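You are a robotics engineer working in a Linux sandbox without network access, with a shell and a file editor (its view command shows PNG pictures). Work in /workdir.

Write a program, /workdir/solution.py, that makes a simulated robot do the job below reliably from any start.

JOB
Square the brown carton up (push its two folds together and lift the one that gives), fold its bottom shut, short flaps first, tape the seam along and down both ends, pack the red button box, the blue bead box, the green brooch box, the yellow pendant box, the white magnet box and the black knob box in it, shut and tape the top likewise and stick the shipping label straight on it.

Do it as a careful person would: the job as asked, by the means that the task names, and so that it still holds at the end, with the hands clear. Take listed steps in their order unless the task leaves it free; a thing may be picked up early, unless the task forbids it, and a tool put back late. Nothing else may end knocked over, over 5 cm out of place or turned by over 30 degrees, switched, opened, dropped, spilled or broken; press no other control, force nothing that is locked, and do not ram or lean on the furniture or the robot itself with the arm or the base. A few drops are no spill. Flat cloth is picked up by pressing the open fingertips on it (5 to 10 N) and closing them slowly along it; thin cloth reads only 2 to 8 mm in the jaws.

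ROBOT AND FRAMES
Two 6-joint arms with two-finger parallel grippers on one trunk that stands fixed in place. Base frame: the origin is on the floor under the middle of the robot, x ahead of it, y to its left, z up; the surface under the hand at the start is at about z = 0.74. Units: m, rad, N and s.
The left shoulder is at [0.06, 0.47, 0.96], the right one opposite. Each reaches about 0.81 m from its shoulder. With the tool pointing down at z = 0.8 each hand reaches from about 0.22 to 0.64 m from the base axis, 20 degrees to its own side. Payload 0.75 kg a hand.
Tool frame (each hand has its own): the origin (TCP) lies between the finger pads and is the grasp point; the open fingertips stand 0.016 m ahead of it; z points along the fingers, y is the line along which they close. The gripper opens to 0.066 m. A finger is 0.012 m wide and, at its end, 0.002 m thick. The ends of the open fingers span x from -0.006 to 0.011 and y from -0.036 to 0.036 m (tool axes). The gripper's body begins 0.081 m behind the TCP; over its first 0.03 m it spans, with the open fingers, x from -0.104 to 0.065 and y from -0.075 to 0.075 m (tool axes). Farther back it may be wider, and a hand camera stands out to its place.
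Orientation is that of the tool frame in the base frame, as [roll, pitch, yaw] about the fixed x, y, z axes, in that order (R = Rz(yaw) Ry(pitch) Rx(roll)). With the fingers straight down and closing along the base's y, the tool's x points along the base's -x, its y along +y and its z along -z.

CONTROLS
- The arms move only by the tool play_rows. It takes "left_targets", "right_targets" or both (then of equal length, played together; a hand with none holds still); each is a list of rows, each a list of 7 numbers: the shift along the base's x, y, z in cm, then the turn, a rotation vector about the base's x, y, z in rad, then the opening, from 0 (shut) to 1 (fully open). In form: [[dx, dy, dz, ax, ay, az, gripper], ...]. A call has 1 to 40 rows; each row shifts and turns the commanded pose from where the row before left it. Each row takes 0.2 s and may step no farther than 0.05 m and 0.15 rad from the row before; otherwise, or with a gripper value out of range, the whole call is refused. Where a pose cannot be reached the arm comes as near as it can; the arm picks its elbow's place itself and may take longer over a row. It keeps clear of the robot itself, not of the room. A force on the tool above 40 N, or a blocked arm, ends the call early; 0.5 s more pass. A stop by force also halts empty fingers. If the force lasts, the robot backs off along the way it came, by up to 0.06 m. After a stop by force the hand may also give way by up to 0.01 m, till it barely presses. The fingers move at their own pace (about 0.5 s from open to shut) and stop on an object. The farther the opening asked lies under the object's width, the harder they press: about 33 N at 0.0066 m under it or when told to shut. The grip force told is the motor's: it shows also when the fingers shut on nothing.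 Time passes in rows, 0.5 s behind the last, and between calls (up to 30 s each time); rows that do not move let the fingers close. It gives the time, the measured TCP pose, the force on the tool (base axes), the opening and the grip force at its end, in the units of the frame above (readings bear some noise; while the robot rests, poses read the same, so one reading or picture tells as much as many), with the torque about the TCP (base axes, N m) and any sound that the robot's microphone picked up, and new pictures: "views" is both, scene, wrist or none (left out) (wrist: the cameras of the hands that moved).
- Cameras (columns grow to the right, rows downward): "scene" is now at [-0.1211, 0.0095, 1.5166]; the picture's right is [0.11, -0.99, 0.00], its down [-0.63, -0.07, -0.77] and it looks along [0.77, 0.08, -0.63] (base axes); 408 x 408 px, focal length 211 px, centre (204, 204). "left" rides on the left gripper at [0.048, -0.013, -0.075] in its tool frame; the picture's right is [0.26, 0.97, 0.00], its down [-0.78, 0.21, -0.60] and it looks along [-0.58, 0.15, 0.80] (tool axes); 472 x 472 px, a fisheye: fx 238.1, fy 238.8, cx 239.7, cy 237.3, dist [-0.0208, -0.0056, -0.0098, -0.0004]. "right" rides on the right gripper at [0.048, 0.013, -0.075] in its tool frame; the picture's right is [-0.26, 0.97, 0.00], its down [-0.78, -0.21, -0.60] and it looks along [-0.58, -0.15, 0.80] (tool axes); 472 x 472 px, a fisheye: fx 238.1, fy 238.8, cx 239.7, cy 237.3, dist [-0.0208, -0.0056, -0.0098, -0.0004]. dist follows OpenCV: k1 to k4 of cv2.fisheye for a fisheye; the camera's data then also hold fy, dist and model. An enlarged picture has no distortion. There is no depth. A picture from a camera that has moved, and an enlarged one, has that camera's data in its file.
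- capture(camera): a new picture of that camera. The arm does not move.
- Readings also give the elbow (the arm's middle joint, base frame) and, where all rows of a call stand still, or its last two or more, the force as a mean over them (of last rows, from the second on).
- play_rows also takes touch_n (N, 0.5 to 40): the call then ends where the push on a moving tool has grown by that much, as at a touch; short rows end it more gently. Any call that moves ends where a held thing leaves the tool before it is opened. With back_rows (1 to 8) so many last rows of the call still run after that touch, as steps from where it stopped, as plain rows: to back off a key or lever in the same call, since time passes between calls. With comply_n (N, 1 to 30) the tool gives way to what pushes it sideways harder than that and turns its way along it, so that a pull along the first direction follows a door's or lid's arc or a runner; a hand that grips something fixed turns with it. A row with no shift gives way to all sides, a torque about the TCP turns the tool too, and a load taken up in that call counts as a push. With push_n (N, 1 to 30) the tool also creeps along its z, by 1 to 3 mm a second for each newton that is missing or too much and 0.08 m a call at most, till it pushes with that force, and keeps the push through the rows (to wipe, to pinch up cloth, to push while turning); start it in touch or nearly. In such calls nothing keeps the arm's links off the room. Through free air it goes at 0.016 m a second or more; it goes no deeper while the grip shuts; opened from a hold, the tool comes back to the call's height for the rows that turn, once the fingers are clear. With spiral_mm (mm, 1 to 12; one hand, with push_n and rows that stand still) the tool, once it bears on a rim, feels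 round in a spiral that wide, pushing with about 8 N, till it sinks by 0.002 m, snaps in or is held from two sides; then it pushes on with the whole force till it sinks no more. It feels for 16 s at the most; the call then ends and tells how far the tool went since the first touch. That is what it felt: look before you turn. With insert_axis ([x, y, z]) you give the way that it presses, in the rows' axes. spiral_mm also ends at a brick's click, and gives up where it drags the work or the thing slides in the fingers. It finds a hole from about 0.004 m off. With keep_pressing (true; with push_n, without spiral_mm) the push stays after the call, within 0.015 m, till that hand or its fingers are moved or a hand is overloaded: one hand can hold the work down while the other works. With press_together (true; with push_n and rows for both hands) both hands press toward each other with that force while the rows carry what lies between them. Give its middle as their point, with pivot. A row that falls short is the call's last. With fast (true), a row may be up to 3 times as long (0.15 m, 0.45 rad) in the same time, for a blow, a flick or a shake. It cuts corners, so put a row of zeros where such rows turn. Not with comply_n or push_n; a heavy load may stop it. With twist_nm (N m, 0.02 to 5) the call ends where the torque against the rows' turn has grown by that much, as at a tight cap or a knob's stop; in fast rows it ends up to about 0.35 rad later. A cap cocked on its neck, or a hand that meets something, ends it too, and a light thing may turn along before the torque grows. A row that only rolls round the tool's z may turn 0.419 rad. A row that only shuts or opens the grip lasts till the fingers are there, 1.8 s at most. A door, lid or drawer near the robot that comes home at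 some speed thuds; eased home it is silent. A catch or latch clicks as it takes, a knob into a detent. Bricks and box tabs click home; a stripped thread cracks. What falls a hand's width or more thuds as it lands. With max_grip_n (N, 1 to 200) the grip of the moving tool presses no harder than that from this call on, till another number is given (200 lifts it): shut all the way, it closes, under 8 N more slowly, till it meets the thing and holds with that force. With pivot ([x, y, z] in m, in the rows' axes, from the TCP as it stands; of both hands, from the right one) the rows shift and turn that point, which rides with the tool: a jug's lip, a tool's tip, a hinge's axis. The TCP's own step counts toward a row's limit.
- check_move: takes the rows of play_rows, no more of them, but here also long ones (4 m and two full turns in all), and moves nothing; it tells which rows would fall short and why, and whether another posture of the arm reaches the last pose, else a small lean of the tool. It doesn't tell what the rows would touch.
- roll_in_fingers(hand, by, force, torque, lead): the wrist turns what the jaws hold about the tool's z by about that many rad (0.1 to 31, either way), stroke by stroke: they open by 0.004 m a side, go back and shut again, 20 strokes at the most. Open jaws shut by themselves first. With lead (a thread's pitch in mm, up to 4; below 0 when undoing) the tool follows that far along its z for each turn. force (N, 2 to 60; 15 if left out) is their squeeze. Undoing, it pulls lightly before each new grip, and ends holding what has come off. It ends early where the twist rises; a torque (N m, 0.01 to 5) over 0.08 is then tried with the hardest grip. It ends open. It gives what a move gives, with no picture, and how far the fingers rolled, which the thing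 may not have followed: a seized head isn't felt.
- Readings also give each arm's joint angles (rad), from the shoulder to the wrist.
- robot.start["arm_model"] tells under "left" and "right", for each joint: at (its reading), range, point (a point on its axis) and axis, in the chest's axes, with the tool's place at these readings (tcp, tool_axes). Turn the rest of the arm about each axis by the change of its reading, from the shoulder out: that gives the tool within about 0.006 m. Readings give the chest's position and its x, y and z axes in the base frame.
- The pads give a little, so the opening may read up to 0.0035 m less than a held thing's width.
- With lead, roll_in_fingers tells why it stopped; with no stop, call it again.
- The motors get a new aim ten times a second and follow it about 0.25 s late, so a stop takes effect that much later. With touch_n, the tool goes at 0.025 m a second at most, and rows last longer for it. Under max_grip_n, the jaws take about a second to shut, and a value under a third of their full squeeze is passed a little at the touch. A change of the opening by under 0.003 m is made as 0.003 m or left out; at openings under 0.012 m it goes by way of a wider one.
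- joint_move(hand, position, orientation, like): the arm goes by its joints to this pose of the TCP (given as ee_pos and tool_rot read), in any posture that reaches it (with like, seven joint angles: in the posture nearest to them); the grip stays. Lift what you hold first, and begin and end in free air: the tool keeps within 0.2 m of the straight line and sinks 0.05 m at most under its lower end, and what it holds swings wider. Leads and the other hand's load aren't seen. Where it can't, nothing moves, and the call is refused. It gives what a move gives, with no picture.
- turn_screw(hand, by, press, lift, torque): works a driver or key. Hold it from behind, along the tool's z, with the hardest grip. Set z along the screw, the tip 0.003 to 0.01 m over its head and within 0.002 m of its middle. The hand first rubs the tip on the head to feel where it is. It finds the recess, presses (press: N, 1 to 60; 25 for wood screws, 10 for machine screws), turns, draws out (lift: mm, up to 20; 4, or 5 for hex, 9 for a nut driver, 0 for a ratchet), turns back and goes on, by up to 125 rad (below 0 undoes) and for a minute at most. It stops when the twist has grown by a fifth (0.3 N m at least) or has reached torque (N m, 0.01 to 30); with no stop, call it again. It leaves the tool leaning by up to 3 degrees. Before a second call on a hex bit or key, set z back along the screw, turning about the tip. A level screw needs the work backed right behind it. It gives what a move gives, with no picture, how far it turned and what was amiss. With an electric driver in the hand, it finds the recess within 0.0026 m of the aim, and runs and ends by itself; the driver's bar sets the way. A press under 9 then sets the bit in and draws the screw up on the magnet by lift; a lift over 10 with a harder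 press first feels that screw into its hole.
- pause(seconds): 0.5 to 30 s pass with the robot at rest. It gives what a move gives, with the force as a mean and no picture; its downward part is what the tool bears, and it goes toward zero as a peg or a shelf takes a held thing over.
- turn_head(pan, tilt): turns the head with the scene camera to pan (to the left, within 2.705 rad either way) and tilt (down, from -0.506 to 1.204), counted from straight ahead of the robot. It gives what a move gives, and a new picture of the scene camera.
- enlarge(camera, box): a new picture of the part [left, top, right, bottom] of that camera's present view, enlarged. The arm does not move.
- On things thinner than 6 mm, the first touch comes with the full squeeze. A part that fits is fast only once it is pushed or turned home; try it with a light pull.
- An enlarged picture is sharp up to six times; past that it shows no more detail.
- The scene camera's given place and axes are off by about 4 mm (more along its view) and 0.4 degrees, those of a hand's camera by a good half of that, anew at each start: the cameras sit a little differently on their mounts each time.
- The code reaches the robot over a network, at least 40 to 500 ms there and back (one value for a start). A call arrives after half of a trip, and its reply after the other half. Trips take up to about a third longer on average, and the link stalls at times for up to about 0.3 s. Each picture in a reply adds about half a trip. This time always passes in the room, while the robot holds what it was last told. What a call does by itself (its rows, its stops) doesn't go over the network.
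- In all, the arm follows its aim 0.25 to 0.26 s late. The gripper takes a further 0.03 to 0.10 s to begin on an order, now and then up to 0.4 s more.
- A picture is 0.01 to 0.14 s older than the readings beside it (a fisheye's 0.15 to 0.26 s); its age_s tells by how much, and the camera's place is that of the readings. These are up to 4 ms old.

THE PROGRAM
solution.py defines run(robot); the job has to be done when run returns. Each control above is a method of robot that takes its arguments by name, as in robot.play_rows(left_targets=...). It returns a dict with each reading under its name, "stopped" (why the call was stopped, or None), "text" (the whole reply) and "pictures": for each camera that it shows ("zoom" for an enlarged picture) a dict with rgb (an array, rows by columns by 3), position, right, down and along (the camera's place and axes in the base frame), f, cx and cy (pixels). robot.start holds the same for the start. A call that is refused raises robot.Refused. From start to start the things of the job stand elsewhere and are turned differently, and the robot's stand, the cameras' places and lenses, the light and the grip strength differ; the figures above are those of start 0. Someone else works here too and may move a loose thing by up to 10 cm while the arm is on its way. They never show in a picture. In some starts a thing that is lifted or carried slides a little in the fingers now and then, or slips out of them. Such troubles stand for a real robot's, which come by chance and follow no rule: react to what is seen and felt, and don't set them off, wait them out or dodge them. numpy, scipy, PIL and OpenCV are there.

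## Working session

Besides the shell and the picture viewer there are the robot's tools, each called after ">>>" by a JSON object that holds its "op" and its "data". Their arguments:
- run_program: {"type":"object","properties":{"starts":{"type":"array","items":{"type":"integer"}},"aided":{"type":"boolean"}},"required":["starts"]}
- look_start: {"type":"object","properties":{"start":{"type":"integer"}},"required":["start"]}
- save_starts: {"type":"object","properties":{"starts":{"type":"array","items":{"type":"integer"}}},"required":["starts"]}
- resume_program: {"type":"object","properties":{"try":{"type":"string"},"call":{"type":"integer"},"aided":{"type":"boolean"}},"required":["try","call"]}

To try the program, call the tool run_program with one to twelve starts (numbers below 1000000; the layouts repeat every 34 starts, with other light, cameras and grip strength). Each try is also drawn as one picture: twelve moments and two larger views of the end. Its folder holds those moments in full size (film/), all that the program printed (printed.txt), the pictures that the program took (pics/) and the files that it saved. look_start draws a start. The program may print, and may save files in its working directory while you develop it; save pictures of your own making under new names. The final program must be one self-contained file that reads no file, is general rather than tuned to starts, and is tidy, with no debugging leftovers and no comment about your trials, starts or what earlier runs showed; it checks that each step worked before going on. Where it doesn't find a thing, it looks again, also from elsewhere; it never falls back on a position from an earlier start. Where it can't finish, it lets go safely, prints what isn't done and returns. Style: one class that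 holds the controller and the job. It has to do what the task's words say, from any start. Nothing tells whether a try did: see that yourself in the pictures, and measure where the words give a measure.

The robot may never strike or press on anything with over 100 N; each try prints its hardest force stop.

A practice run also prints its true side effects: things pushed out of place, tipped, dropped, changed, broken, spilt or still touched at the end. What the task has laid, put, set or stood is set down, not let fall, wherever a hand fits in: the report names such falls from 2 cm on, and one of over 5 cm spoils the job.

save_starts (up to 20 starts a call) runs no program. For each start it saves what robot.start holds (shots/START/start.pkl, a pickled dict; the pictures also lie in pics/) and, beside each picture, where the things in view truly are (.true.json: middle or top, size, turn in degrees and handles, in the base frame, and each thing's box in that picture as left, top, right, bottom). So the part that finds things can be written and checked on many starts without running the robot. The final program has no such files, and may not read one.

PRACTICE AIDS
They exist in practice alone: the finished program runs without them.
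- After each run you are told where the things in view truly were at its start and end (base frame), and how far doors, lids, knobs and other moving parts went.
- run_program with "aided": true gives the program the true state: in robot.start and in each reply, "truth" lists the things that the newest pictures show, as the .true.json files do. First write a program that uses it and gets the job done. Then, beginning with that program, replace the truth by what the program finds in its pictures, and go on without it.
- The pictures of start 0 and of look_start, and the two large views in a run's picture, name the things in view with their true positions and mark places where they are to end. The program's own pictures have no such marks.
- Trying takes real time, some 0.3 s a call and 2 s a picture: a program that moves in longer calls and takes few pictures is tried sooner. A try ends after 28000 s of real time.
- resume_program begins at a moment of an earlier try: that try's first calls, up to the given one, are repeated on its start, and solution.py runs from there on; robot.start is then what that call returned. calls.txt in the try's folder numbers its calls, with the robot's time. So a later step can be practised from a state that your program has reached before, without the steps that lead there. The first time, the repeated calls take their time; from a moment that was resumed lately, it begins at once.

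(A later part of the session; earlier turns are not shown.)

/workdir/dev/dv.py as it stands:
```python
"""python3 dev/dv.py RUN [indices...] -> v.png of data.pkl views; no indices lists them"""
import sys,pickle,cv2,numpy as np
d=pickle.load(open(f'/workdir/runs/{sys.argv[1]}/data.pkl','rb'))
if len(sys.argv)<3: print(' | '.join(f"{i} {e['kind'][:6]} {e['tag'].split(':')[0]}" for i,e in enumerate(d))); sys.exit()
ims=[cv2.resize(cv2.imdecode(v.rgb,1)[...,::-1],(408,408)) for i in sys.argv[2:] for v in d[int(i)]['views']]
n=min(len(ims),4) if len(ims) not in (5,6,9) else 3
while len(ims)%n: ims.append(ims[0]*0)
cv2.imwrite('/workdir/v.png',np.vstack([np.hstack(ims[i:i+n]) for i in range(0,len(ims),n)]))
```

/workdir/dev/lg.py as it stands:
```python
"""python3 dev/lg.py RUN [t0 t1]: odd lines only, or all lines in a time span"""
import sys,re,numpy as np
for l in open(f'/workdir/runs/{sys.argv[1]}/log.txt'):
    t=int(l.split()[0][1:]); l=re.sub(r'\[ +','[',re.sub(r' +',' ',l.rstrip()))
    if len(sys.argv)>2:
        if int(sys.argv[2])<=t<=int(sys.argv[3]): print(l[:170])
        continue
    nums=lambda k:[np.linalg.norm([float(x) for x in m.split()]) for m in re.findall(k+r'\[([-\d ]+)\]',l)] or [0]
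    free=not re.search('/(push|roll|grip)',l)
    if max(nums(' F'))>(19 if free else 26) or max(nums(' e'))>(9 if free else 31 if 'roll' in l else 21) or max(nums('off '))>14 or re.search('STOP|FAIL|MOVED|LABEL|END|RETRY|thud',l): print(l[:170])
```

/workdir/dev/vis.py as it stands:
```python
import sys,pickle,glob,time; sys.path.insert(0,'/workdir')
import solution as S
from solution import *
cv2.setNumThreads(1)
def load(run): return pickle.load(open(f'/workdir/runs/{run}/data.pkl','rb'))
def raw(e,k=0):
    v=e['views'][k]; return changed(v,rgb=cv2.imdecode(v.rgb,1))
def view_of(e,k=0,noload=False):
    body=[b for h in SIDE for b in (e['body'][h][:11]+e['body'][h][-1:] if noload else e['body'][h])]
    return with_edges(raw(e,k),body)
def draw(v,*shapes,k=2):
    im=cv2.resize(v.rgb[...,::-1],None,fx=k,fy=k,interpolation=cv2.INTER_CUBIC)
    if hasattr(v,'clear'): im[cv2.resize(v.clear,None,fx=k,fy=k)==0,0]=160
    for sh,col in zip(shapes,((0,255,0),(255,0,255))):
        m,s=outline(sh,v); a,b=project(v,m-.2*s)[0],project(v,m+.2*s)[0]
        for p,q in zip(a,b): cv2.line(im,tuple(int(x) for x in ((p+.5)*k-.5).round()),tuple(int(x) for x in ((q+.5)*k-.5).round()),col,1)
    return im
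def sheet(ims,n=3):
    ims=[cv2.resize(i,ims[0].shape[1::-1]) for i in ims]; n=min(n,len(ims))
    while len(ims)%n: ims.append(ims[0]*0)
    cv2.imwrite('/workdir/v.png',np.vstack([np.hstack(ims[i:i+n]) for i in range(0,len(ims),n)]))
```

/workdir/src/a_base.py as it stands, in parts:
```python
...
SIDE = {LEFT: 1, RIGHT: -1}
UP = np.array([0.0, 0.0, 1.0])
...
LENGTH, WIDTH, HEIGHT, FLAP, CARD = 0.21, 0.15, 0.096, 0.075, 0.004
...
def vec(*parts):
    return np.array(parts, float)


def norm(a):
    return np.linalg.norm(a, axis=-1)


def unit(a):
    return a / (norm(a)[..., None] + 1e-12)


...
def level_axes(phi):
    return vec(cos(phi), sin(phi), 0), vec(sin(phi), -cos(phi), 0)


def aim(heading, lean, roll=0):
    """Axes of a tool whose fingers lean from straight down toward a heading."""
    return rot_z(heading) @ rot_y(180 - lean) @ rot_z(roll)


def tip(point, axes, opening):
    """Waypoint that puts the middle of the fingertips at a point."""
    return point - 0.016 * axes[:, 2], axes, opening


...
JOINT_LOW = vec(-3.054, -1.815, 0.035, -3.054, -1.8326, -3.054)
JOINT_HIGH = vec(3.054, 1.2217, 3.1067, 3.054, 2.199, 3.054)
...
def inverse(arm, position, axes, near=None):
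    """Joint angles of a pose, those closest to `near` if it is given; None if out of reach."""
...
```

```bash
cd /workdir && for r in runs/083_start* runs/084_start*; do echo $r; grep -h -E "LOOK (stand_up:[0-9]*/find|crease_left|fold_flaps|straighten_flaps:[0-9]*/find)" $r/log.txt | sed -E 's/ +/ /g; s/LOOK //; s/:[0-9]+\/find_carton//; s/tilt.*//' | cut -c1-120; done
```

```text
runs/083_start0
t239 stand_up inv [395 33] phi90 th84 f[0 0 0 0] q0.25 off [4 1] err[4 3] 1 -0 inv tf[0 0 0 0] 
t251 crease_left_flap inv [390 28] phi90 th88 f[ 0 58 -2 -1] q0.26 off [-4 3] err[0 3] 0 0 inv tf[-1 58 0 0] 
t292 fold_flaps inv [385 26] phi85 th88 f[18 78 50 85] q0.22 off [-5 -2] err[ 3 -2] 1 -3 inv tf[21 88 48 86] 
runs/083_start1
t194 stand_up inv [388 -3] phi88 th87 f[0 0 0 0] q0.24 off [3 2] err[ 3 -1] -1 2 inv tf[0 0 0 0] 
t207 crease_left_flap inv [388 -5] phi87 th90 f[-1 58 0 -1] q0.25 off [0 1] err[ 2 -1] -2 2 inv tf[-2 56 0 0] 
t249 fold_flaps inv [383 -7] phi83 th90 f[21 85 50 88] q0.26 off [-5 -2] err[ 3 -3] 0 -2 inv tf[20 88 49 86] 
t668 straighten_flaps upr [368 47] phi87 th90 f[-13 0 -2 8] q0.17 off [-1 -4] err[ 0 -4] -1 -2 upr tf[-14 0 0 0] 
t681 crease_left_flap upr [369 49] phi87 th91 f[-13 55 -2 -1] q0.24 off [1 3] err[ 1 -1] 0 -0 upr tf[-14 56 0 0] 
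t724 fold_flaps upr [369 50] phi85 th91 f[17 88 50 85] q0.26 off [1 1] err[ 1 -1] 0 -0 upr tf[16 88 49 86] 
runs/083_start15
t210 stand_up inv [391 -7] phi90 th84 f[0 0 0 0] q0.24 off [ 3 -2] err[14 0] -0 1 inv tf[0 0 0 0] 
t224 crease_left_flap inv [388 -12] phi88 th90 f[-1 60 -2 -1] q0.24 off [-3 2] err[11 1] -2 2 inv tf[-2 59 -1 0] 
t269 fold_flaps inv [388 -15] phi83 th90 f[22 81 53 85] q0.26 off [ 0 -3] err[12 -2] 0 -3 inv tf[22 89 52 88] 
t688 straighten_flaps upr [365 49] phi90 th90 f[-13 0 -3 0] q0.19 off [ 2 -1] err[10 -1] 1 -2 upr tf[-14 1 0 0] 
t702 crease_left_flap upr [364 50] phi89 th91 f[-12 58 -3 -1] q0.25 off [-1 2] err[8 0] -0 0 upr tf[-14 58 0 0] 
t749 fold_flaps upr [372 49] phi87 th91 f[18 91 49 85] q0.28 off [ 8 -1] err[11 1] 0 0 upr tf[18 88 49 86] 
runs/083_start18
t193 stand_up inv [391 -8] phi90 th84 f[0 0 0 0] q0.22 off [ 6 -4] err[-2 2] 0 0 inv tf[ 0 0 -1 0] 
t206 crease_left_flap inv [390 -13] phi90 th88 f[-2 57 1 0] q0.27 off [0 3] err[-3 2] -0 1 inv tf[-2 56 0 0] 
t248 fold_flaps inv [380 -13] phi87 th88 f[20 81 42 88] q0.23 off [-10 0] err[-3 -1] 1 -3 inv tf[20 87 42 85] 
t802 straighten_flaps upr [354 32] phi89 th89 f[-13 -1 -1 0] q0.17 off [-1 -1] err[-7 2] 1 -2 upr tf[-14 0 0 1] 
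t816 crease_left_flap upr [355 33] phi88 th91 f[-15 56 0 1] q0.23 off [1 2] err[-6 2] 0 0 upr tf[-14 55 0 1] 
t858 fold_flaps upr [360 31] phi83 th91 f[19 90 49 84] q0.25 off [ 5 -2] err[-5 2] 0 -0 upr tf[18 88 49 86] 
runs/083_start2
runs/083_start6
t302 stand_up inv [385 -2] phi90 th84 f[0 0 0 0] q0.23 off [0 4] err[ 0 -6] -0 -0 inv tf[ 0 0 -1 0] 
t316 crease_left_flap inv [382 -4] phi89 th89 f[-3 58 0 -1] q0.24 off [-3 6] err[-1 -4] -2 2 inv tf[-2 56 -1 0] 
t357 fold_flaps inv [370 -7] phi84 th89 f[20 84 46 88] q0.26 off [-12 -3] err[-2 -6] -0 -2 inv tf[20 88 44 85] 
runs/084_start0
t200 stand_up inv [398 33] phi90 th84 f[0 0 0 0] q0.24 off [7 2] err[5 3] 1 0 inv tf[ 1 0 -1 0] 
t213 crease_left_flap inv [394 26] phi91 th88 f[-1 58 -4 0] q0.26 off [-4 1] err[1 3] 1 0 inv tf[-2 58 0 0] 
t255 fold_flaps inv [386 24] phi86 th88 f[17 77 46 86] q0.25 off [-9 -3] err[ 5 -2] 0 -4 inv tf[20 87 42 85] 
t668 straighten_flaps upr [371 48] phi90 th88 f[-13 0 0 2] q0.19 off [2 2] err[ 1 -1] 1 -3 upr tf[-14 0 1 0] 
t683 crease_left_flap upr [371 51] phi90 th90 f[-13 56 0 0] q0.24 off [0 6] err[1 3] 1 -0 upr tf[-14 55 1 0] 
t724 fold_flaps upr [371 49] phi87 th90 f[16 90 47 86] q0.24 off [ 0 -2] err[2 2] 1 -1 upr tf[17 87 46 86] 
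runs/084_start10
t189 stand_up inv [387 -7] phi90 th86 f[0 0 0 0] q0.23 off [ 2 -2] err[1 1] -0 1 inv tf[0 0 0 0] 
t201 crease_left_flap inv [385 -11] phi89 th88 f[-1 60 0 -1] q0.25 off [-2 2] err[-2 1] -1 1 inv tf[-1 59 0 0] 
t239 fold_flaps inv [380 -11] phi86 th88 f[20 78 46 89] q0.27 off [-6 -1] err[ 0 -2] 1 -3 inv tf[20 88 44 85] 
t596 straighten_flaps upr [362 48] phi90 th88 f[-13 1 1 0] q0.16 off [-1 -3] err[-3 0] 1 -2 upr tf[-14 0 0 0] 
t609 crease_left_flap upr [362 49] phi88 th91 f[-14 58 1 0] q0.23 off [0 3] err[-3 0] 0 0 upr tf[-14 57 0 0] 
t647 fold_flaps upr [361 49] phi87 th91 f[18 90 48 84] q0.27 off [-1 0] err[-2 1] 0 0 upr tf[18 88 48 86] 
runs/084_start11
t182 stand_up inv [387 -4] phi90 th83 f[0 0 0 0] q0.26 off [2 1] err[2 0] -0 0 inv tf[0 0 0 0] 
t196 crease_left_flap inv [387 -11] phi90 th88 f[-2 58 1 0] q0.29 off [0 3] err[ 2 -1] -0 0 inv tf[ 0 58 -1 0] 
t236 fold_flaps inv [355 -6] phi77 th88 f[23 82 35 85] q0.20 off [-32 5] err[ 1 -1] 2 -3 inv tf[23 86 33 84] 
t621 straighten_flaps upr [374 50] phi90 th88 f[-13 0 -2 6] q0.18 off [ 1 -3] err[-2 -2] 1 -3 upr tf[-14 0 -1 0] 
t635 crease_left_flap upr [373 52] phi88 th90 f[-14 56 -2 1] q0.23 off [0 5] err[-2 0] -0 0 upr tf[-14 56 -1 0] 
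t677 fold_flaps upr [372 53] phi86 th90 f[15 91 50 85] q0.26 off [-2 2] err[0 0] -0 -1 upr tf[15 88 48 86] 
runs/084_start12
t171 stand_up inv [400 -6] phi90 th83 f[0 0 0 0] q0.25 off [ 0 -1] err[ 5 -2] 0 0 inv tf[0 0 0 0] 
t184 crease_left_flap inv [398 -14] phi91 th87 f[ 0 58 -3 0] q0.28 off [-2 1] err[ 4 -2] -0 -0 inv tf[-2 58 0 0] 
t221 fold_flaps inv [395 -18] phi85 th87 f[22 85 51 84] q0.23 off [-3 -4] err[ 6 -7] -0 -4 inv tf[22 88 49 86] 
t607 straighten_flaps upr [364 44] phi88 th87 f[-14 1 -1 0] q0.19 off [ 0 -10] err[ 3 -7] -1 -4 upr tf[-15 0 0 0] 
t620 crease_left_flap upr [364 50] phi87 th92 f[-13 56 -1 -1] q0.26 off [ 0 11] err[ 3 -1] -1 1 upr tf[-15 55 0 0] 
t660 fold_flaps upr [370 48] phi84 th92 f[18 93 49 84] q0.28 off [ 6 -2] err[ 6 -1] -0 1 upr tf[17 88 48 86] 
runs/084_start2
t211 stand_up inv [390 -4] phi90 th86 f[0 0 0 0] q0.25 off [5 1] err[ 7 -7] -0 -0 inv tf[0 0 0 0] 
t224 crease_left_flap inv [388 -6] phi88 th90 f[-1 56 0 0] q0.25 off [-2 4] err[ 4 -6] -3 2 inv tf[ 0 54 0 0] 
t260 fold_flaps inv [356 2] phi74 th90 f[24 85 35 84] q0.23 off [-32 8] err[ 6 -6] -1 -1 inv tf[24 86 33 84] 
runs/084_start3
t200 stand_up inv [395 -7] phi93 th82 f[0 0 0 0] q0.19 off [10 -2] err[ 8 -3] 2 -1 inv tf[0 0 0 0] 
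t215 crease_left_flap inv [399 -38] phi90 th90 f[-1 43 0 24] q0.18 off [ 4 -22] err[ 7 -15] 1 -9 inv tf[ 0 4 -1 0] 
t269 straighten_flaps inv [397 -18] phi88 th84 f[0 7 2 1] q0.25 off [ 4 -5] err[ 4 -9] -0 -3 inv tf[ 1 30 0 0] 
t281 crease_left_flap inv [396 -14] phi88 th89 f[ 0 57 0 0] q0.28 off [ 0 11] err[ 4 -4] -0 0 inv tf[ 1 55 0 0] 
t320 fold_flaps inv [394 -17] phi82 th89 f[22 79 52 90] q0.23 off [-3 -2] err[ 1 -8] -0 -3 inv tf[21 89 50 88] 
runs/084_start5
t302 stand_up inv [386 -3] phi90 th85 f[0 0 0 0] q0.26 off [2 2] err[ 5 -2] -0 1 inv tf[0 0 0 0] 
t314 crease_left_flap inv [385 -8] phi90 th88 f[-2 56 -1 0] q0.28 off [-1 2] err[ 5 -2] -0 0 inv tf[ 0 56 0 0] 
t353 fold_flaps inv [377 -9] phi82 th88 f[18 79 46 88] q0.24 off [-8 -1] err[ 4 -5] 0 -3 inv tf[21 88 45 85] 
t804 straighten_flaps upr [365 48] phi90 th90 f[-13 1 -2 0] q0.21 off [ 0 -1] err[ 2 -3] 0 -2 upr tf[-14 0 0 0] 
t816 crease_left_flap upr [366 48] phi90 th90 f[-14 55 -1 0] q0.24 off [1 1] err[ 3 -3] 0 -1 upr tf[-14 56 0 0] 
t856 fold_flaps upr [370 50] phi86 th90 f[18 89 47 86] q0.25 off [4 2] err[ 2 -2] -0 -1 upr tf[18 88 47 85] 
runs/084_start7
t190 stand_up inv [388 -7] phi91 th88 f[0 0 0 0] q0.25 off [ 4 -2] err[ 4 -2] 1 -0 inv tf[0 0 0 0] 
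t203 crease_left_flap inv [388 -9] phi90 th90 f[ 0 57 -1 0] q0.29 off [0 0] err[ 3 -2] -0 0 inv tf[ 0 57 0 0] 
t243 fold_flaps inv [383 -8] phi84 th90 f[22 92 33 91] q0.25 off [-6 1] err[ 3 -2] 0 -1 inv tf[21 88 47 86] 
runs/084_start8
t189 stand_up inv [406 -5] phi90 th84 f[0 0 0 0] q0.26 off [6 0] err[4 2] 1 0 inv tf[0 0 0 0] 
t202 crease_left_flap inv [404 -11] phi88 th89 f[-2 57 1 0] q0.27 off [-1 1] err[2 2] -1 2 inv tf[ 0 56 -1 0] 
t244 fold_flaps inv [393 -14] phi83 th89 f[22 84 49 88] q0.25 off [-11 -3] err[2 1] 1 -2 inv tf[22 88 48 86] 
t745 straighten_flaps upr [365 48] phi89 th89 f[-11 0 -3 1] q0.18 off [-1 -3] err[-1 1] 2 -2 upr tf[-13 0 -1 0] 
t759 crease_left_flap upr [364 49] phi88 th92 f[-10 57 -2 1] q0.22 off [-1 2] err[-2 2] 0 1 upr tf[-13 57 -1 0] 
t801 fold_flaps upr [362 50] phi86 th92 f[19 98 50 85] q0.26 off [-2 2] err[0 3] 0 0 upr tf[19 88 49 86] 
runs/084_start9
t192 stand_up inv [392 -3] phi90 th88 f[0 0 0 0] q0.26 off [7 2] err[5 2] 1 0 inv tf[0 0 0 0] 
t204 crease_left_flap inv [393 -5] phi90 th88 f[-2 57 0 0] q0.29 off [1 1] err[4 1] 0 0 inv tf[ 0 57 -1 0] 
t248 fold_flaps inv [393 -3] phi84 th88 f[19 78 47 86] q0.24 off [0 2] err[ 4 -1] 1 -4 inv tf[21 88 44 85] 
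t647 straighten_flaps upr [372 45] phi89 th88 f[-14 -3 2 10] q0.19 off [ 3 -6] err[ 3 -3] 0 -3 upr tf[-13 0 -1 -1] 
t663 crease_left_flap upr [373 48] phi90 th90 f[-15 55 1 0] q0.24 off [1 6] err[3 0] 1 -1 upr tf[-13 55 -1 -1] 
t706 fold_flaps upr [375 49] phi85 th90 f[21 92 47 83] q0.25 off [3 1] err[1 1] 1 -1 upr tf[21 87 46 86] 
```

```bash
cd /workdir && python3 dev/dv.py 084_start3 8 18 19 21 && grep -h "LOOK" runs/084_start3/log.txt | head -9 | cut -c1-120
```

```text
t64   LOOK red button box [353 335 769] 1 q0.22 err [ 4 -4  0]
t64   LOOK blue bead box [347 241 769] -7 q0.21 err [ 2 -4  0]
t64   LOOK green brooch box [443 330 769] -0 q0.22 err [ 4 -4  0]
t64   LOOK yellow pendant box [437 237 769] -1 q0.23 err [ 3 -3  0]
t64   LOOK white magnet box [533 324 769] -5 q0.17 err [ 4 -5  0]
t64   LOOK black knob box [527 231 769] -2 q0.25 err [ 3 -4  0]
t64   LOOK tape gun [ 439 -307  781] -1 q0.27 err [-2 -5  0]
t64   LOOK shipping label [ 434 -453  827] -1 q0.36 err [-1 -4  0]
t64   LOOK survey:1007/seek_carton lyi [425 -54] phi92 th4 f[0 0 0 0] q0.24 off [-15 -74] err[-1 -5] -0 2 lyi tf[0 0 0 0
```

View /workdir/v.png

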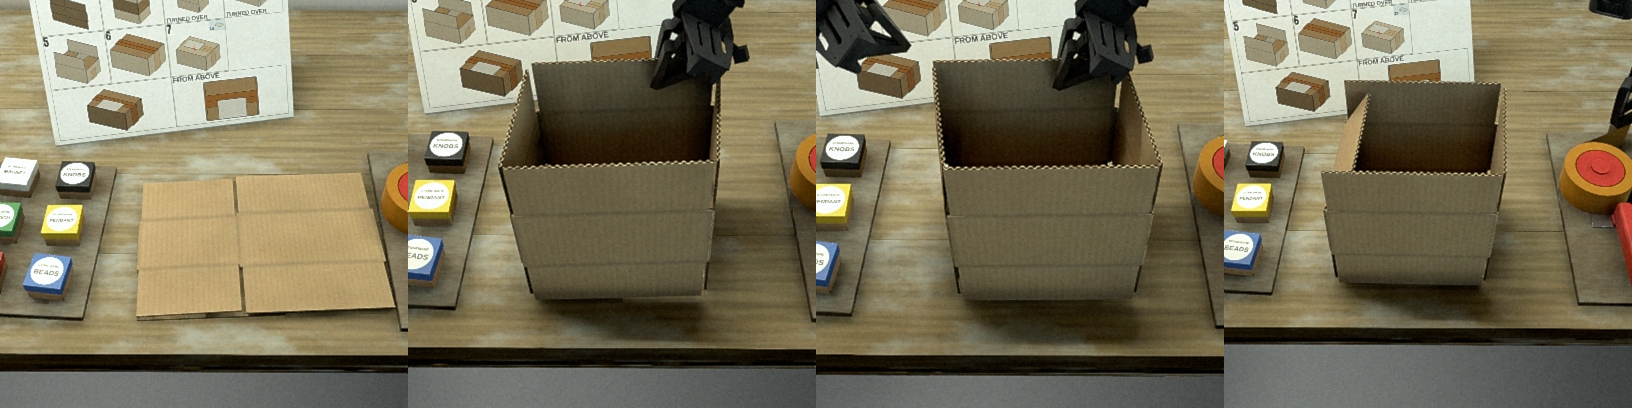

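```bash
cd /workdir && python3 dev/lg.py 084_start7 | tail -8; tail -32 runs/084_start7/log.txt | sed -E 's/ +/ /g' | cut -c1-200; grep -n -i "left the\|slip" runs/084_start7/calls.txt | head
```

```text
t68 LOOK survey:1007/seek_carton lyi [399 -39] phi101 th2 f[0 0 0 0] q0.27 off [-41 -59] err[3 -1] 0 0 lyi tf[0 0 0 0] tilt[1 1 1]
t129 LOOK slide_flat:1031/find_carton lyi [389 -40] phi95 th2 f[0 0 0 0] q0.25 off [14 -2] err[2 -2] -0 0 lyi tf[0 0 0 0] tilt[1 0 1]
t170 LOOK square_up:1103/find_carton lyi [451 -34] phi90 th88 f[0 0 0 0] q0.27 off [-4 -16] err[3 0] 0 -1 lyi tf[0 0 0 0] tilt[1 1 1]
t489 STOP pick_box:1476/move stopped in row 5 (left hand): the held thing left the tool; the commanded pose is now the measured one
t489 RETRY stopped in row 5 (left hand): the held thing left the tool; the commanded pose is now the ['<lambda>:1630', 'pack_box:1496']
t500 FAILED 13 KeyError('blue bead box') ['<lambda>:1630', 'pack_box:1496', 'pick_box:1469'] upr [368 50] phi88 th91 f[-32 0 -33 -1] tilt[0 0 1] age0
t449 LOOK spread_flaps:1454/find_carton upr [370 49] phi89 th90 f[-34 0 -31 -1] q0.25 off [ 3 -1] err[ 2 -1] 0 -1 upr tf[-34 0 -33 -1] tilt[0 1 1]
t449 == 12 <lambda> real 877
t452 pick_box:1469/approach l[334 323 850] e[ 1 -1 0] F[1 0 3]
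t453 LOOK red button box [333 323 769] 3 q0.27 off [0 0 0] err [ 3 -2 0]
t455 pick_box:1470/arrive l[333 325 815] e[0 2 0] F[2 0 3]
t457 pick_box:1471/move l[332 322 779] e[-1 -1 -1] F[2 0 3]
t459 pick_box:1472/grip l[333 326 779] e[ 0 2 -1] F[-5 3 2] w50.6
t460 pick_box:1476/move l[335 326 898] e[1 0 0] F[ 0 -1 -5] w50.6
t465 pack_box:1497/approach_carton l[404 75 961] e[-1 0 0] F[ 1 -2 3] w50.6
t465 LOOK pack_box:1497/approach_carton upr [370 49] phi89 th90 f[-34 0 -31 -1] q0.25 off [0 1] err[2 0] 0 -1 upr tf[-33 0 -33 -1] tilt[0 1 1]
t467 pack_box:1498/arrive l[403 93 864] e[-1 2 -2] F[-1 4 1] w50.6
t468 pack_box:1498/arrive l[405 91 867] e[ 1 -1 1] F[-6 10 -1] w50.6
t470 pack_box:1499/push l[408 106 786] e[1 1 1] F[ 1 -4 2] w50.6
t472 pack_box:1502/grip l[409 106 785] e[ 1 2 -1] F[-1 1 2] w58.6
t475 pack_box:1504/move l[406 76 962] e[2 0 1] F[-1 0 -4] w58.6
t475 == 13 <lambda> real 907
t480 pick_box:1469/approach l[332 230 851] e[-1 1 1] F[ 0 -1 3]
t481 LOOK blue bead box [333 229 769] -4 q0.25 off [0 0 0] err [ 3 -2 0]
t483 pick_box:1470/arrive l[332 229 814] e[ 0 0 -1] F[ 1 -1 4]
t485 pick_box:1471/move l[333 229 780] e[0 0 0] F[2 0 3]
t486 pick_box:1472/grip l[332 229 780] e[-1 0 0] F[0 0 3] w50.6
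t489 pick_box:1476/move l[334 229 900] e[2 0 1] F[1 0 0] w9.0
t489 STOP pick_box:1476/move stopped in row 5 (left hand): the held thing left the tool; the commanded pose is now the measured one
t489 RETRY stopped in row 5 (left hand): the held thing left the tool; the commanded pose is now the ['<lambda>:1630', 'pack_box:1496']
t491 free_hands:1597/grip l[334 228 901] e[ 0 -1 0] F[ 4 -2 2] w29.1
t493 free_hands:1599/move l[333 229 988] e[-1 0 -2] F[ 0 0 -4] w29.1
t494 free_hands:1597/grip r[ 379 -251 1019] e[0 0 0] F[ 0 -1 0] w19.8
t496 free_hands:1599/move r[ 379 -250 1105] e[ 0 0 -4] F[-6 -3 -5] w19.8
t498 step_aside:862/wait_at l[ 380 290 1020] e[0 0 0] F[ 0 0 -2] w29.1
t500 step_aside:862/wait_at r[ 380 -251 1021] e[ 0 -1 1] F[1 1 5] w19.8
t500 LOOK attempt:1620/seek_carton upr [371 49] phi89 th90 f[-32 0 -30 0] q0.24 off [ 1 -1] err[ 3 -1] 0 -1 upr tf[-32 0 -33 -1] tilt[0 0 1]
t500 FAILED 13 KeyError('blue bead box') ['<lambda>:1630', 'pack_box:1496', 'pick_box:1469'] upr [368 50] phi88 th91 f[-32 0 -33 -1] tilt[0 0 1] age0
```

```bash
cd /workdir && python3 dev/lg.py 083_start6 | tail -12; grep -n "== " runs/083_start6/log.txt
```

```text
t220 crack_open:1055/move l[468 195 770] e[4 -1 12] F[-10 6 18] w54.0 r[439 -195 816] e[0 -1 0] F[3 1 4] w52.9
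t220 crack_open:1055/move l[470 193 770] e[6 1 12] F[-11 9 16] w53.8 r[440 -191 815] e[0 -1 -1] F[-7 -4 2] w52.9
t221 crack_open:1055/move l[471 192 770] e[7 3 11] F[-10 9 14] w53.5 r[441 -187 815] e[1 1 0] F[-7 -4 2] w52.9
t222 crack_open:1055/move l[472 190 770] e[8 3 11] F[-10 10 15] w53.5 r[440 -184 815] e[0 1 1] F[-7 -4 2] w52.9
t233 overbend:1071/push_both l[493 117 873] e[38 49 -3] F[-2 35 -1] w52.9 r[481 -128 904] e[26 -35 6] F[-7 -34 13] w52.9
t246 LOOK square_up:1098/find_carton lyi [441 -53] phi89 th33 f[0 0 0 0] q0.26 off [-14 -52] err[-5 -6] -1 0 lyi tf[0 0 0 0] tilt[1 0 1]
t424 lay_tape:1369/move r[571 -77 1036] e[3 0 9] F[2 1 1] w0.0 roller[-138 4 -51] q5 0.67 heard: thud
t424 STOP lay_tape:1369/move stopped in row 9 (right hand): the held thing left the tool; the commanded pose is now the measured one
t424 RETRY stopped in row 9 (right hand): the held thing left the tool; the commanded pose is now the ['lay_tape:1369', 'move:760']
t476 RETRY the tape gun cannot be found ['lay_tape:1364', 'fetch_gun:1278']
t539 RETRY the tape gun cannot be found ['lay_tape:1364', 'fetch_gun:1278']
t557 FAILED 7 RuntimeError('the tape gun cannot be found') ['lay_tape:1364', 'fetch_gun:1278', 'approach:941', 'find:1760'] inv [394 10] phi154 th89 f[49 87 52 87] tilt[1
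1:t0 == 0 calibrate real 0
12:t64 == 1 survey real 167
22:t64 == 2 square_up real 238
96:t280 == 3 stand_up real 536
108:t302 == 4 fold_flaps real 571
135:t357 == 5 shut_end real 689
152:t388 == 6 fetch_gun real 738
161:t408 == 7 lay_tape real 769
```

```bash
cd /workdir && python3 dev/lg.py 084_start5 395 482 | grep -E "lay_tape|HELD|TAPE|LOOK" | cut -c1-150; echo; python3 dev/lg.py 084_start8 300 399 | grep -E "lay_tape|HELD|TAPE|LOOK"| cut -c1-150
```

```text
t404 HELD [41 -17 13] beta 31.2
t404 == 7 lay_tape real 801
t407 lay_tape:1370/approach_carton r[548 -147 1120] e[-2 1 -1] F[-8 -3 -7] w21.8 roller[-148 -70 29] q5 0.91
t407 LOOK lay_tape:1370/approach_carton inv [394 4] phi152 th88 f[46 87 51 87] q0.27 off [0 0] err[2 -2] -0 -1 inv tf[48 87 50 88] tilt[1 1 1]
t409 HELD [41 -17 13] beta 31.6
t419 lay_tape:1374/move r[570 -80 1028] e[0 -1 -3] F[1 0 -1] w21.8 roller[-136 -1 -63] q5 0.71
t421 lay_tape:1375/move r[563 -74 1045] e[0 2 2] F[9 4 -5] w21.8 roller[-126 2 -47] q5 0.73
t423 lay_tape:1377/roll r[539 -67 1057] e[10 -10 -2] F[6 -1 -9] w22.2 roller[-113 -5 -38] q5 0.66 heard: rip
t426 lay_tape:1379/roll r[531 -61 1117] e[1 -3 4] F[-5 -3 -8] w21.8 roller[-94 -2 26] q5 0.80 heard: rip
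t427 lay_tape:1380/move r[537 -63 1111] e[1 -2 2] F[-5 -4 -5] w21.8 roller[-100 -1 20] q5 0.80
t432 lay_tape:1381/roll r[468 -32 1084] e[0 -1 15] F[8 5 3] w23.8 roller[-7 -1 -2] q5 0.59 heard: rip, rip, rip
t446 lay_tape:1384/roll r[355 29 1079] e[-4 0 3] F[4 6 -2] w23.8 roller[98 -5 -14] q5 0.36 heard: rip, rip, rip
t450 lay_tape:1385/move r[183 130 1056] e[-1 1 -1] F[1 -9 -6] w21.8 roller[105 1 19] q5 1.03 heard: snap
t453 HELD [40 -17 15] beta 34.9
t453 LOOK lay_tape:1389/find_carton inv [396 3] phi152 th88 f[90 90 90 90] q0.25 off [2 -1] err[3 -3] 0 -1 inv tf[90 90 90 90] tilt[1 1 0]
t464 lay_tape:1391/arrive r[166 140 1020] e[0 0 -2] F[0 1 -1] w21.8 roller[128 0 -18] q5 1.09
t465 lay_tape:1391/arrive r[167 140 1025] e[1 0 3] F[1 -10 -6] w21.8 roller[127 1 -13] q5 1.11
t467 lay_tape:1392/roll r[188 124 1007] e[-13 4 -1] F[-5 4 0] w23.2 roller[106 0 -36] q5 1.01 heard: rip
t468 lay_tape:1394/roll r[190 123 990] e[-13 4 -2] F[-6 3 0] w23.2 roller[106 0 -55] q5 0.99
t476 lay_tape:1395/move r[315 -111 1195] e[-1 0 -2] F[-4 -4 -10] w21.8 roller[51 -152 98] q5 0.80 heard: snap
t480 lay_tape:1399/travel r[480 -279 1119] e[0 0 -1] F[1 1 -1] w21.8 roller[-175 -185 22] q5 0.83
t480 LOOK lay_tape:1400/find_carton inv [396 2] phi152 th88 f[90 90 90 90] q0.23 off [0 -2] err[3 -2] 0 -1 inv tf[90 90 90 90] tilt[1 1 0]
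t480 RETRY the tape does not cover the seam and both ends ['lay_tape:1402']

t314 HELD [38 -17 14] beta 30.8
t314 == 7 lay_tape real 652
t318 lay_tape:1370/approach_carton r[560 -148 1119] e[-3 0 0] F[-9 -3 -8] w22.0 roller[-149 -71 30] q5 0.93
t318 LOOK lay_tape:1370/approach_carton inv [409 6] phi152 th89 f[48 86 51 88] q0.26 off [0 0] err[-1 3] 0 0 inv tf[48 88 51 88] tilt[1 1 1]
t320 HELD [38 -17 14] beta 30.7
t332 lay_tape:1374/move r[584 -79 1028] e[1 1 -1] F[1 0 -1] w22.0 roller[-135 0 -61] q5 0.74
t334 lay_tape:1375/move r[576 -75 1038] e[0 0 -2] F[12 5 -4] w22.0 roller[-127 0 -51] q5 0.74
t337 lay_tape:1377/roll r[550 -65 1060] e[9 -8 3] F[6 -1 -9] w22.7 roller[-108 -2 -32] q5 0.68 heard: rip
t340 lay_tape:1379/roll r[544 -59 1117] e[0 -2 6] F[-8 -5 -9] w22.0 roller[-92 0 28] q5 0.81 heard: rip
t340 lay_tape:1380/move r[550 -61 1112] e[0 0 5] F[-10 -5 -7] w22.0 roller[-98 1 22] q5 0.82
t346 lay_tape:1381/roll r[481 -33 1080] e[0 -2 14] F[9 5 3] w24.1 roller[-6 -1 -2] q5 0.60 heard: rip, rip, rip, rip
t361 lay_tape:1384/roll r[372 26 1077] e[-1 -2 4] F[4 4 -1] w24.1 roller[94 -6 -14] q5 0.35 heard: rip, rip, snap
t365 lay_tape:1385/move r[199 128 1057] e[0 0 2] F[1 -9 -4] w22.0 roller[105 1 20] q5 0.96
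t368 HELD [39 -17 16] beta 34.7
t368 LOOK lay_tape:1389/find_carton inv [411 7] phi152 th89 f[90 90 90 90] q0.24 off [3 1] err[0 3] 0 0 inv tf[90 90 90 90] tilt[1 1 0]
t379 lay_tape:1391/arrive r[180 140 1019] e[0 -1 -3] F[0 1 -1] w22.0 roller[127 -1 -17] q5 1.06
t380 lay_tape:1391/arrive r[180 143 1023] e[-1 2 1] F[-1 -4 -6] w22.0 roller[131 2 -16] q5 1.05
t383 lay_tape:1392/roll r[206 124 1008] e[-10 2 0] F[-4 2 -2] w23.8 roller[101 -1 -34] q5 0.98 heard: rip
t384 lay_tape:1394/roll r[209 124 992] e[-9 3 -1] F[-4 2 -1] w23.8 roller[100 0 -52] q5 0.96
t391 lay_tape:1395/move r[333 -112 1196] e[3 -2 0] F[-4 -4 -8] w22.0 roller[47 -152 100] q5 0.80 heard: snap
t397 lay_tape:1399/travel r[480 -258 1117] e[0 -1 -3] F[-1 0 -1] w22.0 roller[-153 -174 22] q5 0.75
t397 LOOK lay_tape:1400/find_carton inv [411 4] phi152 th89 f[90 90 90 90] q0.23 off [0 -2] err[-1 3] 1 0 inv tf[90 90 90 90] tilt[1 1 0]
t397 RETRY the tape does not cover the seam and both ends ['lay_tape:1402']
```

```bash
cd /workdir && for r in runs/084_start{0,5,7,8,9,10,11,12}; do echo $r; grep -h -E "lay_tape:13(81|84|85)/" $r/log.txt | sed -E 's/ +/ /g; s/lay_tape://; s/ r\[[^]]*\]//; s/heard://' | cut -c1-110; done
```

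```text
runs/084_start0
t354 1381/roll e[ 0 0 20] F[8 6 1] w22.9 roller[-8 1 3] q5 0.54  rip, rip, rip
t368 1384/roll e[-6 1 15] F[3 5 0] w22.9 roller[100 -3 -2] q5 0.31  rip, rip, rip
t372 1385/move e[-1 1 3] F[ 0 -12 -5] w21.8 roller[106 1 22] q5 0.92
t848 1381/roll e[ 1 -2 19] F[9 6 2] w22.9 roller[-7 2 3] q5 0.56  rip, rip, rip, rip
t863 1384/roll e[-3 1 17] F[ 2 6 -1] w22.9 roller[98 0 0] q5 0.32  rip, rip, rip
t867 1385/move e[0 2 0] F[ 1 -12 -4] w21.8 roller[105 2 19] q5 1.04
runs/084_start5
t432 1381/roll e[ 0 -1 15] F[8 5 3] w23.8 roller[-7 -1 -2] q5 0.59  rip, rip, rip
t446 1384/roll e[-4 0 3] F[ 4 6 -2] w23.8 roller[ 98 -5 -14] q5 0.36  rip, rip, rip
t450 1385/move e[-1 1 -1] F[ 1 -9 -6] w21.8 roller[105 1 19] q5 1.03  snap
t524 1381/roll e[ 0 -2 28] F[8 3 7] w22.1 roller[-9 5 10] q5 0.73  rip, rip, rip, rip
t538 1384/roll e[-6 0 20] F[2 4 0] w22.4 roller[101 1 3] q5 0.53  rip, rip, rip
t541 1385/move e[-1 1 2] F[ 1 -11 -5] w21.8 roller[105 2 22] q5 1.13
t931 1381/roll e[ 0 0 20] F[5 4 2] w22.7 roller[-6 3 3] q5 0.45  rip, rip, rip, rip
t945 1384/roll e[-5 1 17] F[ 1 3 -4] w23.0 roller[99 -1 -1] q5 0.13  rip, rip, rip
t950 1385/move e[-2 1 0] F[ 1 -10 -3] w21.8 roller[106 2 20] q5 1.01
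runs/084_start7
t323 1381/roll e[-1 -1 16] F[8 4 3] w23.4 roller[-5 0 0] q5 0.53  rip, rip, rip
t337 1384/roll e[-4 0 11] F[ 4 7 -2] w23.4 roller[99 -4 -6] q5 0.27  rip, rip, rip
t341 1385/move e[-1 2 0] F[ 0 -10 -5] w21.8 roller[106 1 18] q5 0.93
runs/084_start8
t346 1381/roll e[ 0 -2 14] F[9 5 3] w24.1 roller[-6 -1 -2] q5 0.60  rip, rip, rip, rip
t361 1384/roll e[-1 -2 4] F[ 4 4 -1] w24.1 roller[ 94 -6 -14] q5 0.35  rip, rip, snap
t365 1385/move e[0 0 2] F[ 1 -9 -4] w22.0 roller[105 1 20] q5 0.96
t444 1381/roll e[-1 -1 25] F[8 4 7] w22.7 roller[-7 3 7] q5 0.85  rip, rip, rip
t458 1384/roll e[-6 0 14] F[4 6 0] w22.7 roller[101 -3 -4] q5 0.65  rip, rip, rip
t462 1385/move e[-1 1 3] F[ 1 -11 -6] w22.0 roller[105 1 21] q5 1.15
t903 1381/roll e[ 1 1 16] F[8 5 1] w23.4 roller[-6 3 -1] q5 0.53  rip, rip, rip, rip
t918 1384/roll e[-4 1 9] F[ 3 6 -3] w23.8 roller[98 -2 -9] q5 0.26  rip, rip, rip
t922 1385/move e[-2 2 1] F[ 0 -10 -4] w22.0 roller[107 2 20] q5 1.03
runs/084_start9
t331 1381/roll e[ 0 -1 18] F[8 4 5] w22.9 roller[-4 1 3] q5 0.53  rip, rip, rip
t347 1384/roll e[-4 -1 13] F[3 5 0] w22.9 roller[100 -4 -4] q5 0.24  rip, rip, rip
t351 1385/move e[-1 1 -2] F[ 0 -11 -5] w21.8 roller[105 2 18] q5 0.91
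t789 1381/roll e[ 1 -1 22] F[8 4 4] w22.6 roller[-7 4 5] q5 0.43  rip, rip, rip, rip
t805 1384/roll e[ 2 -2 23] F[ 2 -1 2] w22.6 roller[93 4 6] q5 0.17  rip, rip, rip
t809 1385/move e[-1 2 -1] F[ 1 -11 -3] w21.8 roller[106 3 19] q5 1.09
runs/084_start10
t311 1381/roll e[ 0 -1 17] F[8 4 2] w23.5 roller[-7 0 0] q5 0.52  rip, rip, rip
t324 1384/roll e[-4 -1 11] F[ 3 5 -1] w23.4 roller[97 -4 -7] q5 0.24  rip, rip, rip
t329 1385/move e[-1 1 0] F[ 1 -10 -4] w21.8 roller[105 2 20] q5 0.94
t736 1381/roll e[ 3 0 23] F[7 4 3] w22.6 roller[-9 5 6] q5 0.51  rip, rip, rip
t750 1384/roll e[-4 1 20] F[2 4 0] w22.6 roller[99 1 3] q5 0.24  rip, rip, rip
t754 1385/move e[0 1 3] F[ 1 -10 -3] w21.8 roller[104 3 22] q5 1.10
runs/084_start11
t322 1381/roll e[ 0 -2 15] F[7 3 2] w23.8 roller[-6 -3 -1] q5 0.40  rip, rip, rip
t337 1384/roll e[-2 0 9] F[ 2 4 -4] w23.8 roller[96 -2 -9] q5 0.06  rip, rip, rip
t342 1385/move e[1 1 0] F[ 0 -9 -3] w22.0 roller[104 3 19] q5 0.87
t759 1381/roll e[-1 -1 15] F[7 5 1] w23.8 roller[-6 0 -1] q5 0.44  rip, rip, rip, rip
t774 1384/roll e[-2 -2 5] F[ 3 6 -4] w23.4 roller[ 94 -7 -13] q5 0.12  rip, rip, rip
t778 1385/move e[-2 0 1] F[ 1 -10 -3] w22.0 roller[106 1 20] q5 1.01
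runs/084_start12
t311 1381/roll e[-1 -1 22] F[8 5 4] w22.5 roller[-5 2 5] q5 0.65  rip, rip, rip
t325 1384/roll e[-6 -1 19] F[3 5 0] w22.5 roller[101 -2 2] q5 0.39  rip, rip, rip
t328 1385/move e[-2 0 1] F[ 1 -8 -4] w21.7 roller[106 1 20] q5 0.94
t733 1381/roll e[ 1 0 25] F[9 4 4] w22.2 roller[-9 4 8] q5 0.53  rip, rip, rip
t747 1384/roll e[ 3 1 27] F[5 4 6] w22.2 roller[91 7 9] q5 0.22  rip, rip, rip
t751 1385/move e[-2 3 -1] F[ 1 -10 -3] w21.7 roller[106 3 19] q5 0.99
```

```bash
cd /workdir && python3 dev/lg.py 084_start0 | tail -9; python3 dev/lg.py 084_start0 770 845 | grep -E "lay_tape|HELD|TAPE|LOOK" | cut -c1-140; grep -h "LOOK" runs/084_start0/log.txt | head -9 | cut -c1-80
```

```text
t807 lay_tape:1375/move r[564 -44 938] e[-2 0 -28] F[21 12 -10] w21.8 roller[-122 -7 -76] q5 0.70
t809 lay_tape:1377/roll r[561 -43 934] e[30 -17 -50] F[-3 -2 -4] w21.8 roller[-121 -11 -80] q5 0.70
t809 STOP lay_tape:1377/roll stopped in row 3 (right hand): the arm was blocked; the commanded pose is now the measured one
t809 RETRY stopped in row 3 (right hand): the arm was blocked; the commanded pose is now the measured ['lay_tape:1377', 'roll:1366']
t814 free_hands:1599/move r[562 -45 1012] e[1 -2 -12] F[1 0 -9] w21.8 roller[-120 -15 -1] q5 0.89
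t964 lay_label:1560/withdraw r[346 4 859] e[3 1 9] F[-4 -11 13] w11.5
t976 LABEL [-7 -33] -5.1
t1000 LABEL [-6 -34] -5.1
t1000 END upr [416 25] phi152 th91 f[90 90 90 90] tilt[0 1 1] age0 real 1732
t774 HELD [33 -17 23] beta 50.3
t788 HELD [35 -17 17] beta 36.7
t788 == 21 lay_tape real 1343
t791 lay_tape:1370/approach_carton r[554 -121 1047] e[1 -3 2] F[-11 -4 -7] w21.8 roller[-151 -72 33] q5 0.87
t791 LOOK lay_tape:1370/approach_carton upr [398 35] phi153 th90 f[46 87 52 88] q0.24 off [0 0] err[1 3] 1 -1 upr tf[47 88 50 87] tilt[1 1 1
t793 HELD [35 -17 18] beta 36.3
t806 lay_tape:1374/move r[572 -44 951] e[-1 3 -5] F[-1 -1 -2] w21.8 roller[-133 2 -65] q5 0.71
t807 lay_tape:1375/move r[564 -44 938] e[-2 0 -28] F[21 12 -10] w21.8 roller[-122 -7 -76] q5 0.70
t809 lay_tape:1377/roll r[561 -43 934] e[30 -17 -50] F[-3 -2 -4] w21.8 roller[-121 -11 -80] q5 0.70
t809 STOP lay_tape:1377/roll stopped in row 3 (right hand): the arm was blocked; the commanded pose is now the measured one
t809 RETRY stopped in row 3 (right hand): the arm was blocked; the commanded pose is now the measured ['lay_tape:1377', 'roll:1366']
t819 LOOK attempt:1620/seek_carton upr [398 36] phi153 th90 f[48 88 54 88] q0.25 off [1 1] err[2 4] 1 -1 upr tf[50 88 52 88] tilt[1 1 1]
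t822 lay_tape:1370/approach_carton r[554 -118 1042] e[-1 -2 -3] F[-11 -4 -6] w21.8 roller[-150 -72 27] q5 0.85
t822 LOOK lay_tape:1370/approach_carton upr [398 36] phi152 th90 f[48 88 54 88] q0.24 off [-1 0] err[1 4] 0 -1 upr tf[50 88 52 88] tilt[1 1 
t824 HELD [35 -17 18] beta 36.2
t835 lay_tape:1374/move r[572 -45 952] e[0 4 -3] F[2 0 -1] w21.8 roller[-134 3 -63] q5 0.70
t836 lay_tape:1375/move r[565 -45 967] e[0 0 1] F[13 7 -6] w21.8 roller[-126 0 -48] q5 0.69
t839 lay_tape:1377/roll r[540 -35 987] e[9 -8 3] F[4 -2 -10] w22.6 roller[-110 -3 -32] q5 0.64 heard: rip
t842 lay_tape:1379/roll r[533 -29 1040] e[1 -1 3] F[0 0 -8] w21.8 roller[-92 0 24] q5 0.76 heard: rip
t843 lay_tape:1380/move r[538 -30 1037] e[0 1 4] F[-12 -7 -7] w21.8 roller[-96 1 22] q5 0.77
t69   LOOK red button box [392 478 769] 9 q0.22 err [-1  4  0]
t69   LOOK blue bead box [402 384 769] 3 q0.21 err [0 3 0]
t69   LOOK green brooch box [482 487 769] 6 q0.21 err [-1  4  0]
t69   LOOK yellow pendant box [491 393 769] 9 q0.21 err [-1  4  0]
t69   LOOK white magnet box [572 496 769] 2 q0.17 err [0 5 0]
t69   LOOK black knob box [581 402 769] 8 q0.24 err [0 4 0]
t69   LOOK tape gun [ 492 -170  781] 3 q0.25 err [2 3 0]
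t69   LOOK shipping label [ 497 -315  827] 3 q0.38 err [4 5 0]
t69   LOOK survey:1007/seek_carton lyi [486 115] phi76 th2 f[0 0 0 0] q0.27 off 
```

```bash
cd /workdir && for r in 084_start10 084_start12; do grep -h -A3 AGAIN runs/$r/log.txt | sed -E 's/ +/ /g' | cut -c1-130; done; ls shots | head -30; python3 - <<'E'
import json,glob
f=sorted(glob.glob('/workdir/shots/0/**/*scene*.true.json',recursive=True))
print(f)
for t in json.load(open(f[0])) if f else []:
    print(t if isinstance(t,str) else {k:v for k,v in t.items() if k in('name','centre','size','yaw','top')})
E
```

```text
t508 AGAIN yellow pendant box 1
t508 LOOK yellow pendant box [434 334 769] 4 q0.23 off [ 6 55 0] err [-3 1 0]
t513 pick_box:1469/approach l[432 334 850] e[-2 0 0] F[-7 2 1]
t514 LOOK yellow pendant box [435 334 769] 4 q0.28 off [1 0 0] err [-2 1 0]
t542 AGAIN white magnet box 1
t542 LOOK white magnet box [448 440 769] -6 q0.20 off [-13 81 0] err [ 8 -1 0]
t546 pick_box:1469/approach l[447 442 851] e[-1 1 1] F[-6 0 2]
t548 LOOK white magnet box [448 439 769] -6 q0.22 off [ 0 -1 0] err [ 8 -2 0]
0
1
10
11
12
13
14
15
16
17
18
19
2
3
4
5
6
7
8
9
['/workdir/shots/0/pics/000_scene.true.json']
time_s
things
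```

```bash
cd /workdir
cat > dev/t1.py <<'E'
from vis import *
arms={h:SimpleNamespace(side=s,shoulder=vec(.06,.47*s,.96)) for h,s in SIDE.items()}
def ease(h,p,a):
    q=inverse(arms[h],p,a)
    if q is None: return 'far '
    m=np.r_[(q-JOINT_LOW)/.15,(JOINT_HIGH-q)/.15,q[4]/.35,(q[2]-.5)/.3]
    return f'{min(1,m.min()):.1f}/{m.argmin()}'
for rim in (.912,.839):
  for c in (vec(.39,-.01,0),vec(.44,-.04,0),vec(.36,.1,0)):
    for lean in (25,10):
      print(rim,c[:2],lean,end=': ')
      for phi in (60,75,90,120,150,165):
        u,v=level_axes(phi); o=[]
        for h,s in SIDE.items():
            mid=c+(rim-.032+.04)*UP; corner=(LENGTH/2+.04)*u+WIDTH/2*v+(.04-.033)*unit(u+v)
            p,a,_=tip(mid+s*corner,aim(phi+45+90*s,lean),1)
            o.append(f'{norm(p-.2*a[:,2]-arms[h].shoulder):.2f}')
        print(phi,*o,end=' | ')
      print()
E
cd dev && python3 t1.py
```

```text
0.912 [ 0.39 -0.01] 25: 60 0.69 0.39 | 75 0.63 0.36 | 90 0.57 0.34 | 120 0.44 0.40 | 150 0.36 0.52 | 165 0.36 0.59 | 
0.912 [ 0.39 -0.01] 10: 60 0.66 0.43 | 75 0.61 0.40 | 90 0.56 0.40 | 120 0.47 0.45 | 150 0.42 0.54 | 165 0.42 0.59 | 
0.912 [ 0.44 -0.04] 25: 60 0.75 0.38 | 75 0.69 0.36 | 90 0.62 0.36 | 120 0.50 0.43 | 150 0.42 0.55 | 165 0.41 0.62 | 
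0.912 [ 0.44 -0.04] 10: 60 0.72 0.42 | 75 0.67 0.41 | 90 0.61 0.41 | 120 0.52 0.47 | 150 0.47 0.57 | 165 0.47 0.62 | 
0.912 [0.36 0.1 ] 25: 60 0.61 0.49 | 75 0.56 0.44 | 90 0.50 0.42 | 120 0.37 0.45 | 150 0.28 0.56 | 165 0.27 0.62 | 
0.912 [0.36 0.1 ] 10: 60 0.58 0.52 | 75 0.53 0.48 | 90 0.48 0.47 | 120 0.39 0.50 | 150 0.33 0.58 | 165 0.32 0.64 | 
0.839 [ 0.39 -0.01] 25: 60 0.68 0.37 | 75 0.62 0.33 | 90 0.55 0.32 | 120 0.42 0.38 | 150 0.34 0.51 | 165 0.34 0.57 | 
0.839 [ 0.39 -0.01] 10: 60 0.64 0.40 | 75 0.59 0.38 | 90 0.54 0.37 | 120 0.44 0.43 | 150 0.39 0.52 | 165 0.39 0.57 | 
0.839 [ 0.44 -0.04] 25: 60 0.73 0.36 | 75 0.67 0.33 | 90 0.61 0.33 | 120 0.48 0.41 | 150 0.39 0.54 | 165 0.39 0.60 | 
0.839 [ 0.44 -0.04] 10: 60 0.70 0.40 | 75 0.65 0.38 | 90 0.60 0.39 | 120 0.50 0.45 | 150 0.44 0.55 | 165 0.44 0.60 | 
0.839 [0.36 0.1 ] 25: 60 0.60 0.47 | 75 0.54 0.42 | 90 0.48 0.40 | 120 0.35 0.43 | 150 0.25 0.54 | 165 0.23 0.61 | 
0.839 [0.36 0.1 ] 10: 60 0.56 0.50 | 75 0.51 0.46 | 90 0.46 0.45 | 120 0.36 0.48 | 150 0.29 0.57 | 165 0.29 0.62 | 
```

```bash
cd /workdir && python3 dev/dv.py 083_start6 | tr '|' '\n' | grep -n -E "tape|fail|held" | tr '\n' ' '; cat > dev/t2.py <<'E'
from vis import *
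d=load('083_start6'); idx=[i for i,e in enumerate(d) if e['kind'] in ('tape gun','fail','held')]
ims=[cv2.resize(raw(d[i]).rgb[...,::-1],(520,520)) for i in (idx[1],idx[4],idx[7])]
sheet(ims)
E
cd dev && python3 t2.py
```

```text
7: 6 tape g sought  17: 16 fail free_hands  33: 32 tape g fetch_gun  34: 33 held find_held_gun  35: 34 carton lay_tape  36: 35 held find_held_gun  37: 36 fail free_hands  39: 38 tape g fetch_gun  40: 39 tape g fetch_gun  41: 40 tape g fetch_gun  42: 41 tape g fetch_gun  43: 42 fail free_hands  45: 44 tape g fetch_gun  46: 45 tape g fetch_gun  47: 46 tape g fetch_gun  48: 47 tape g fetch_gun  49: 48 fail free_hands 
```

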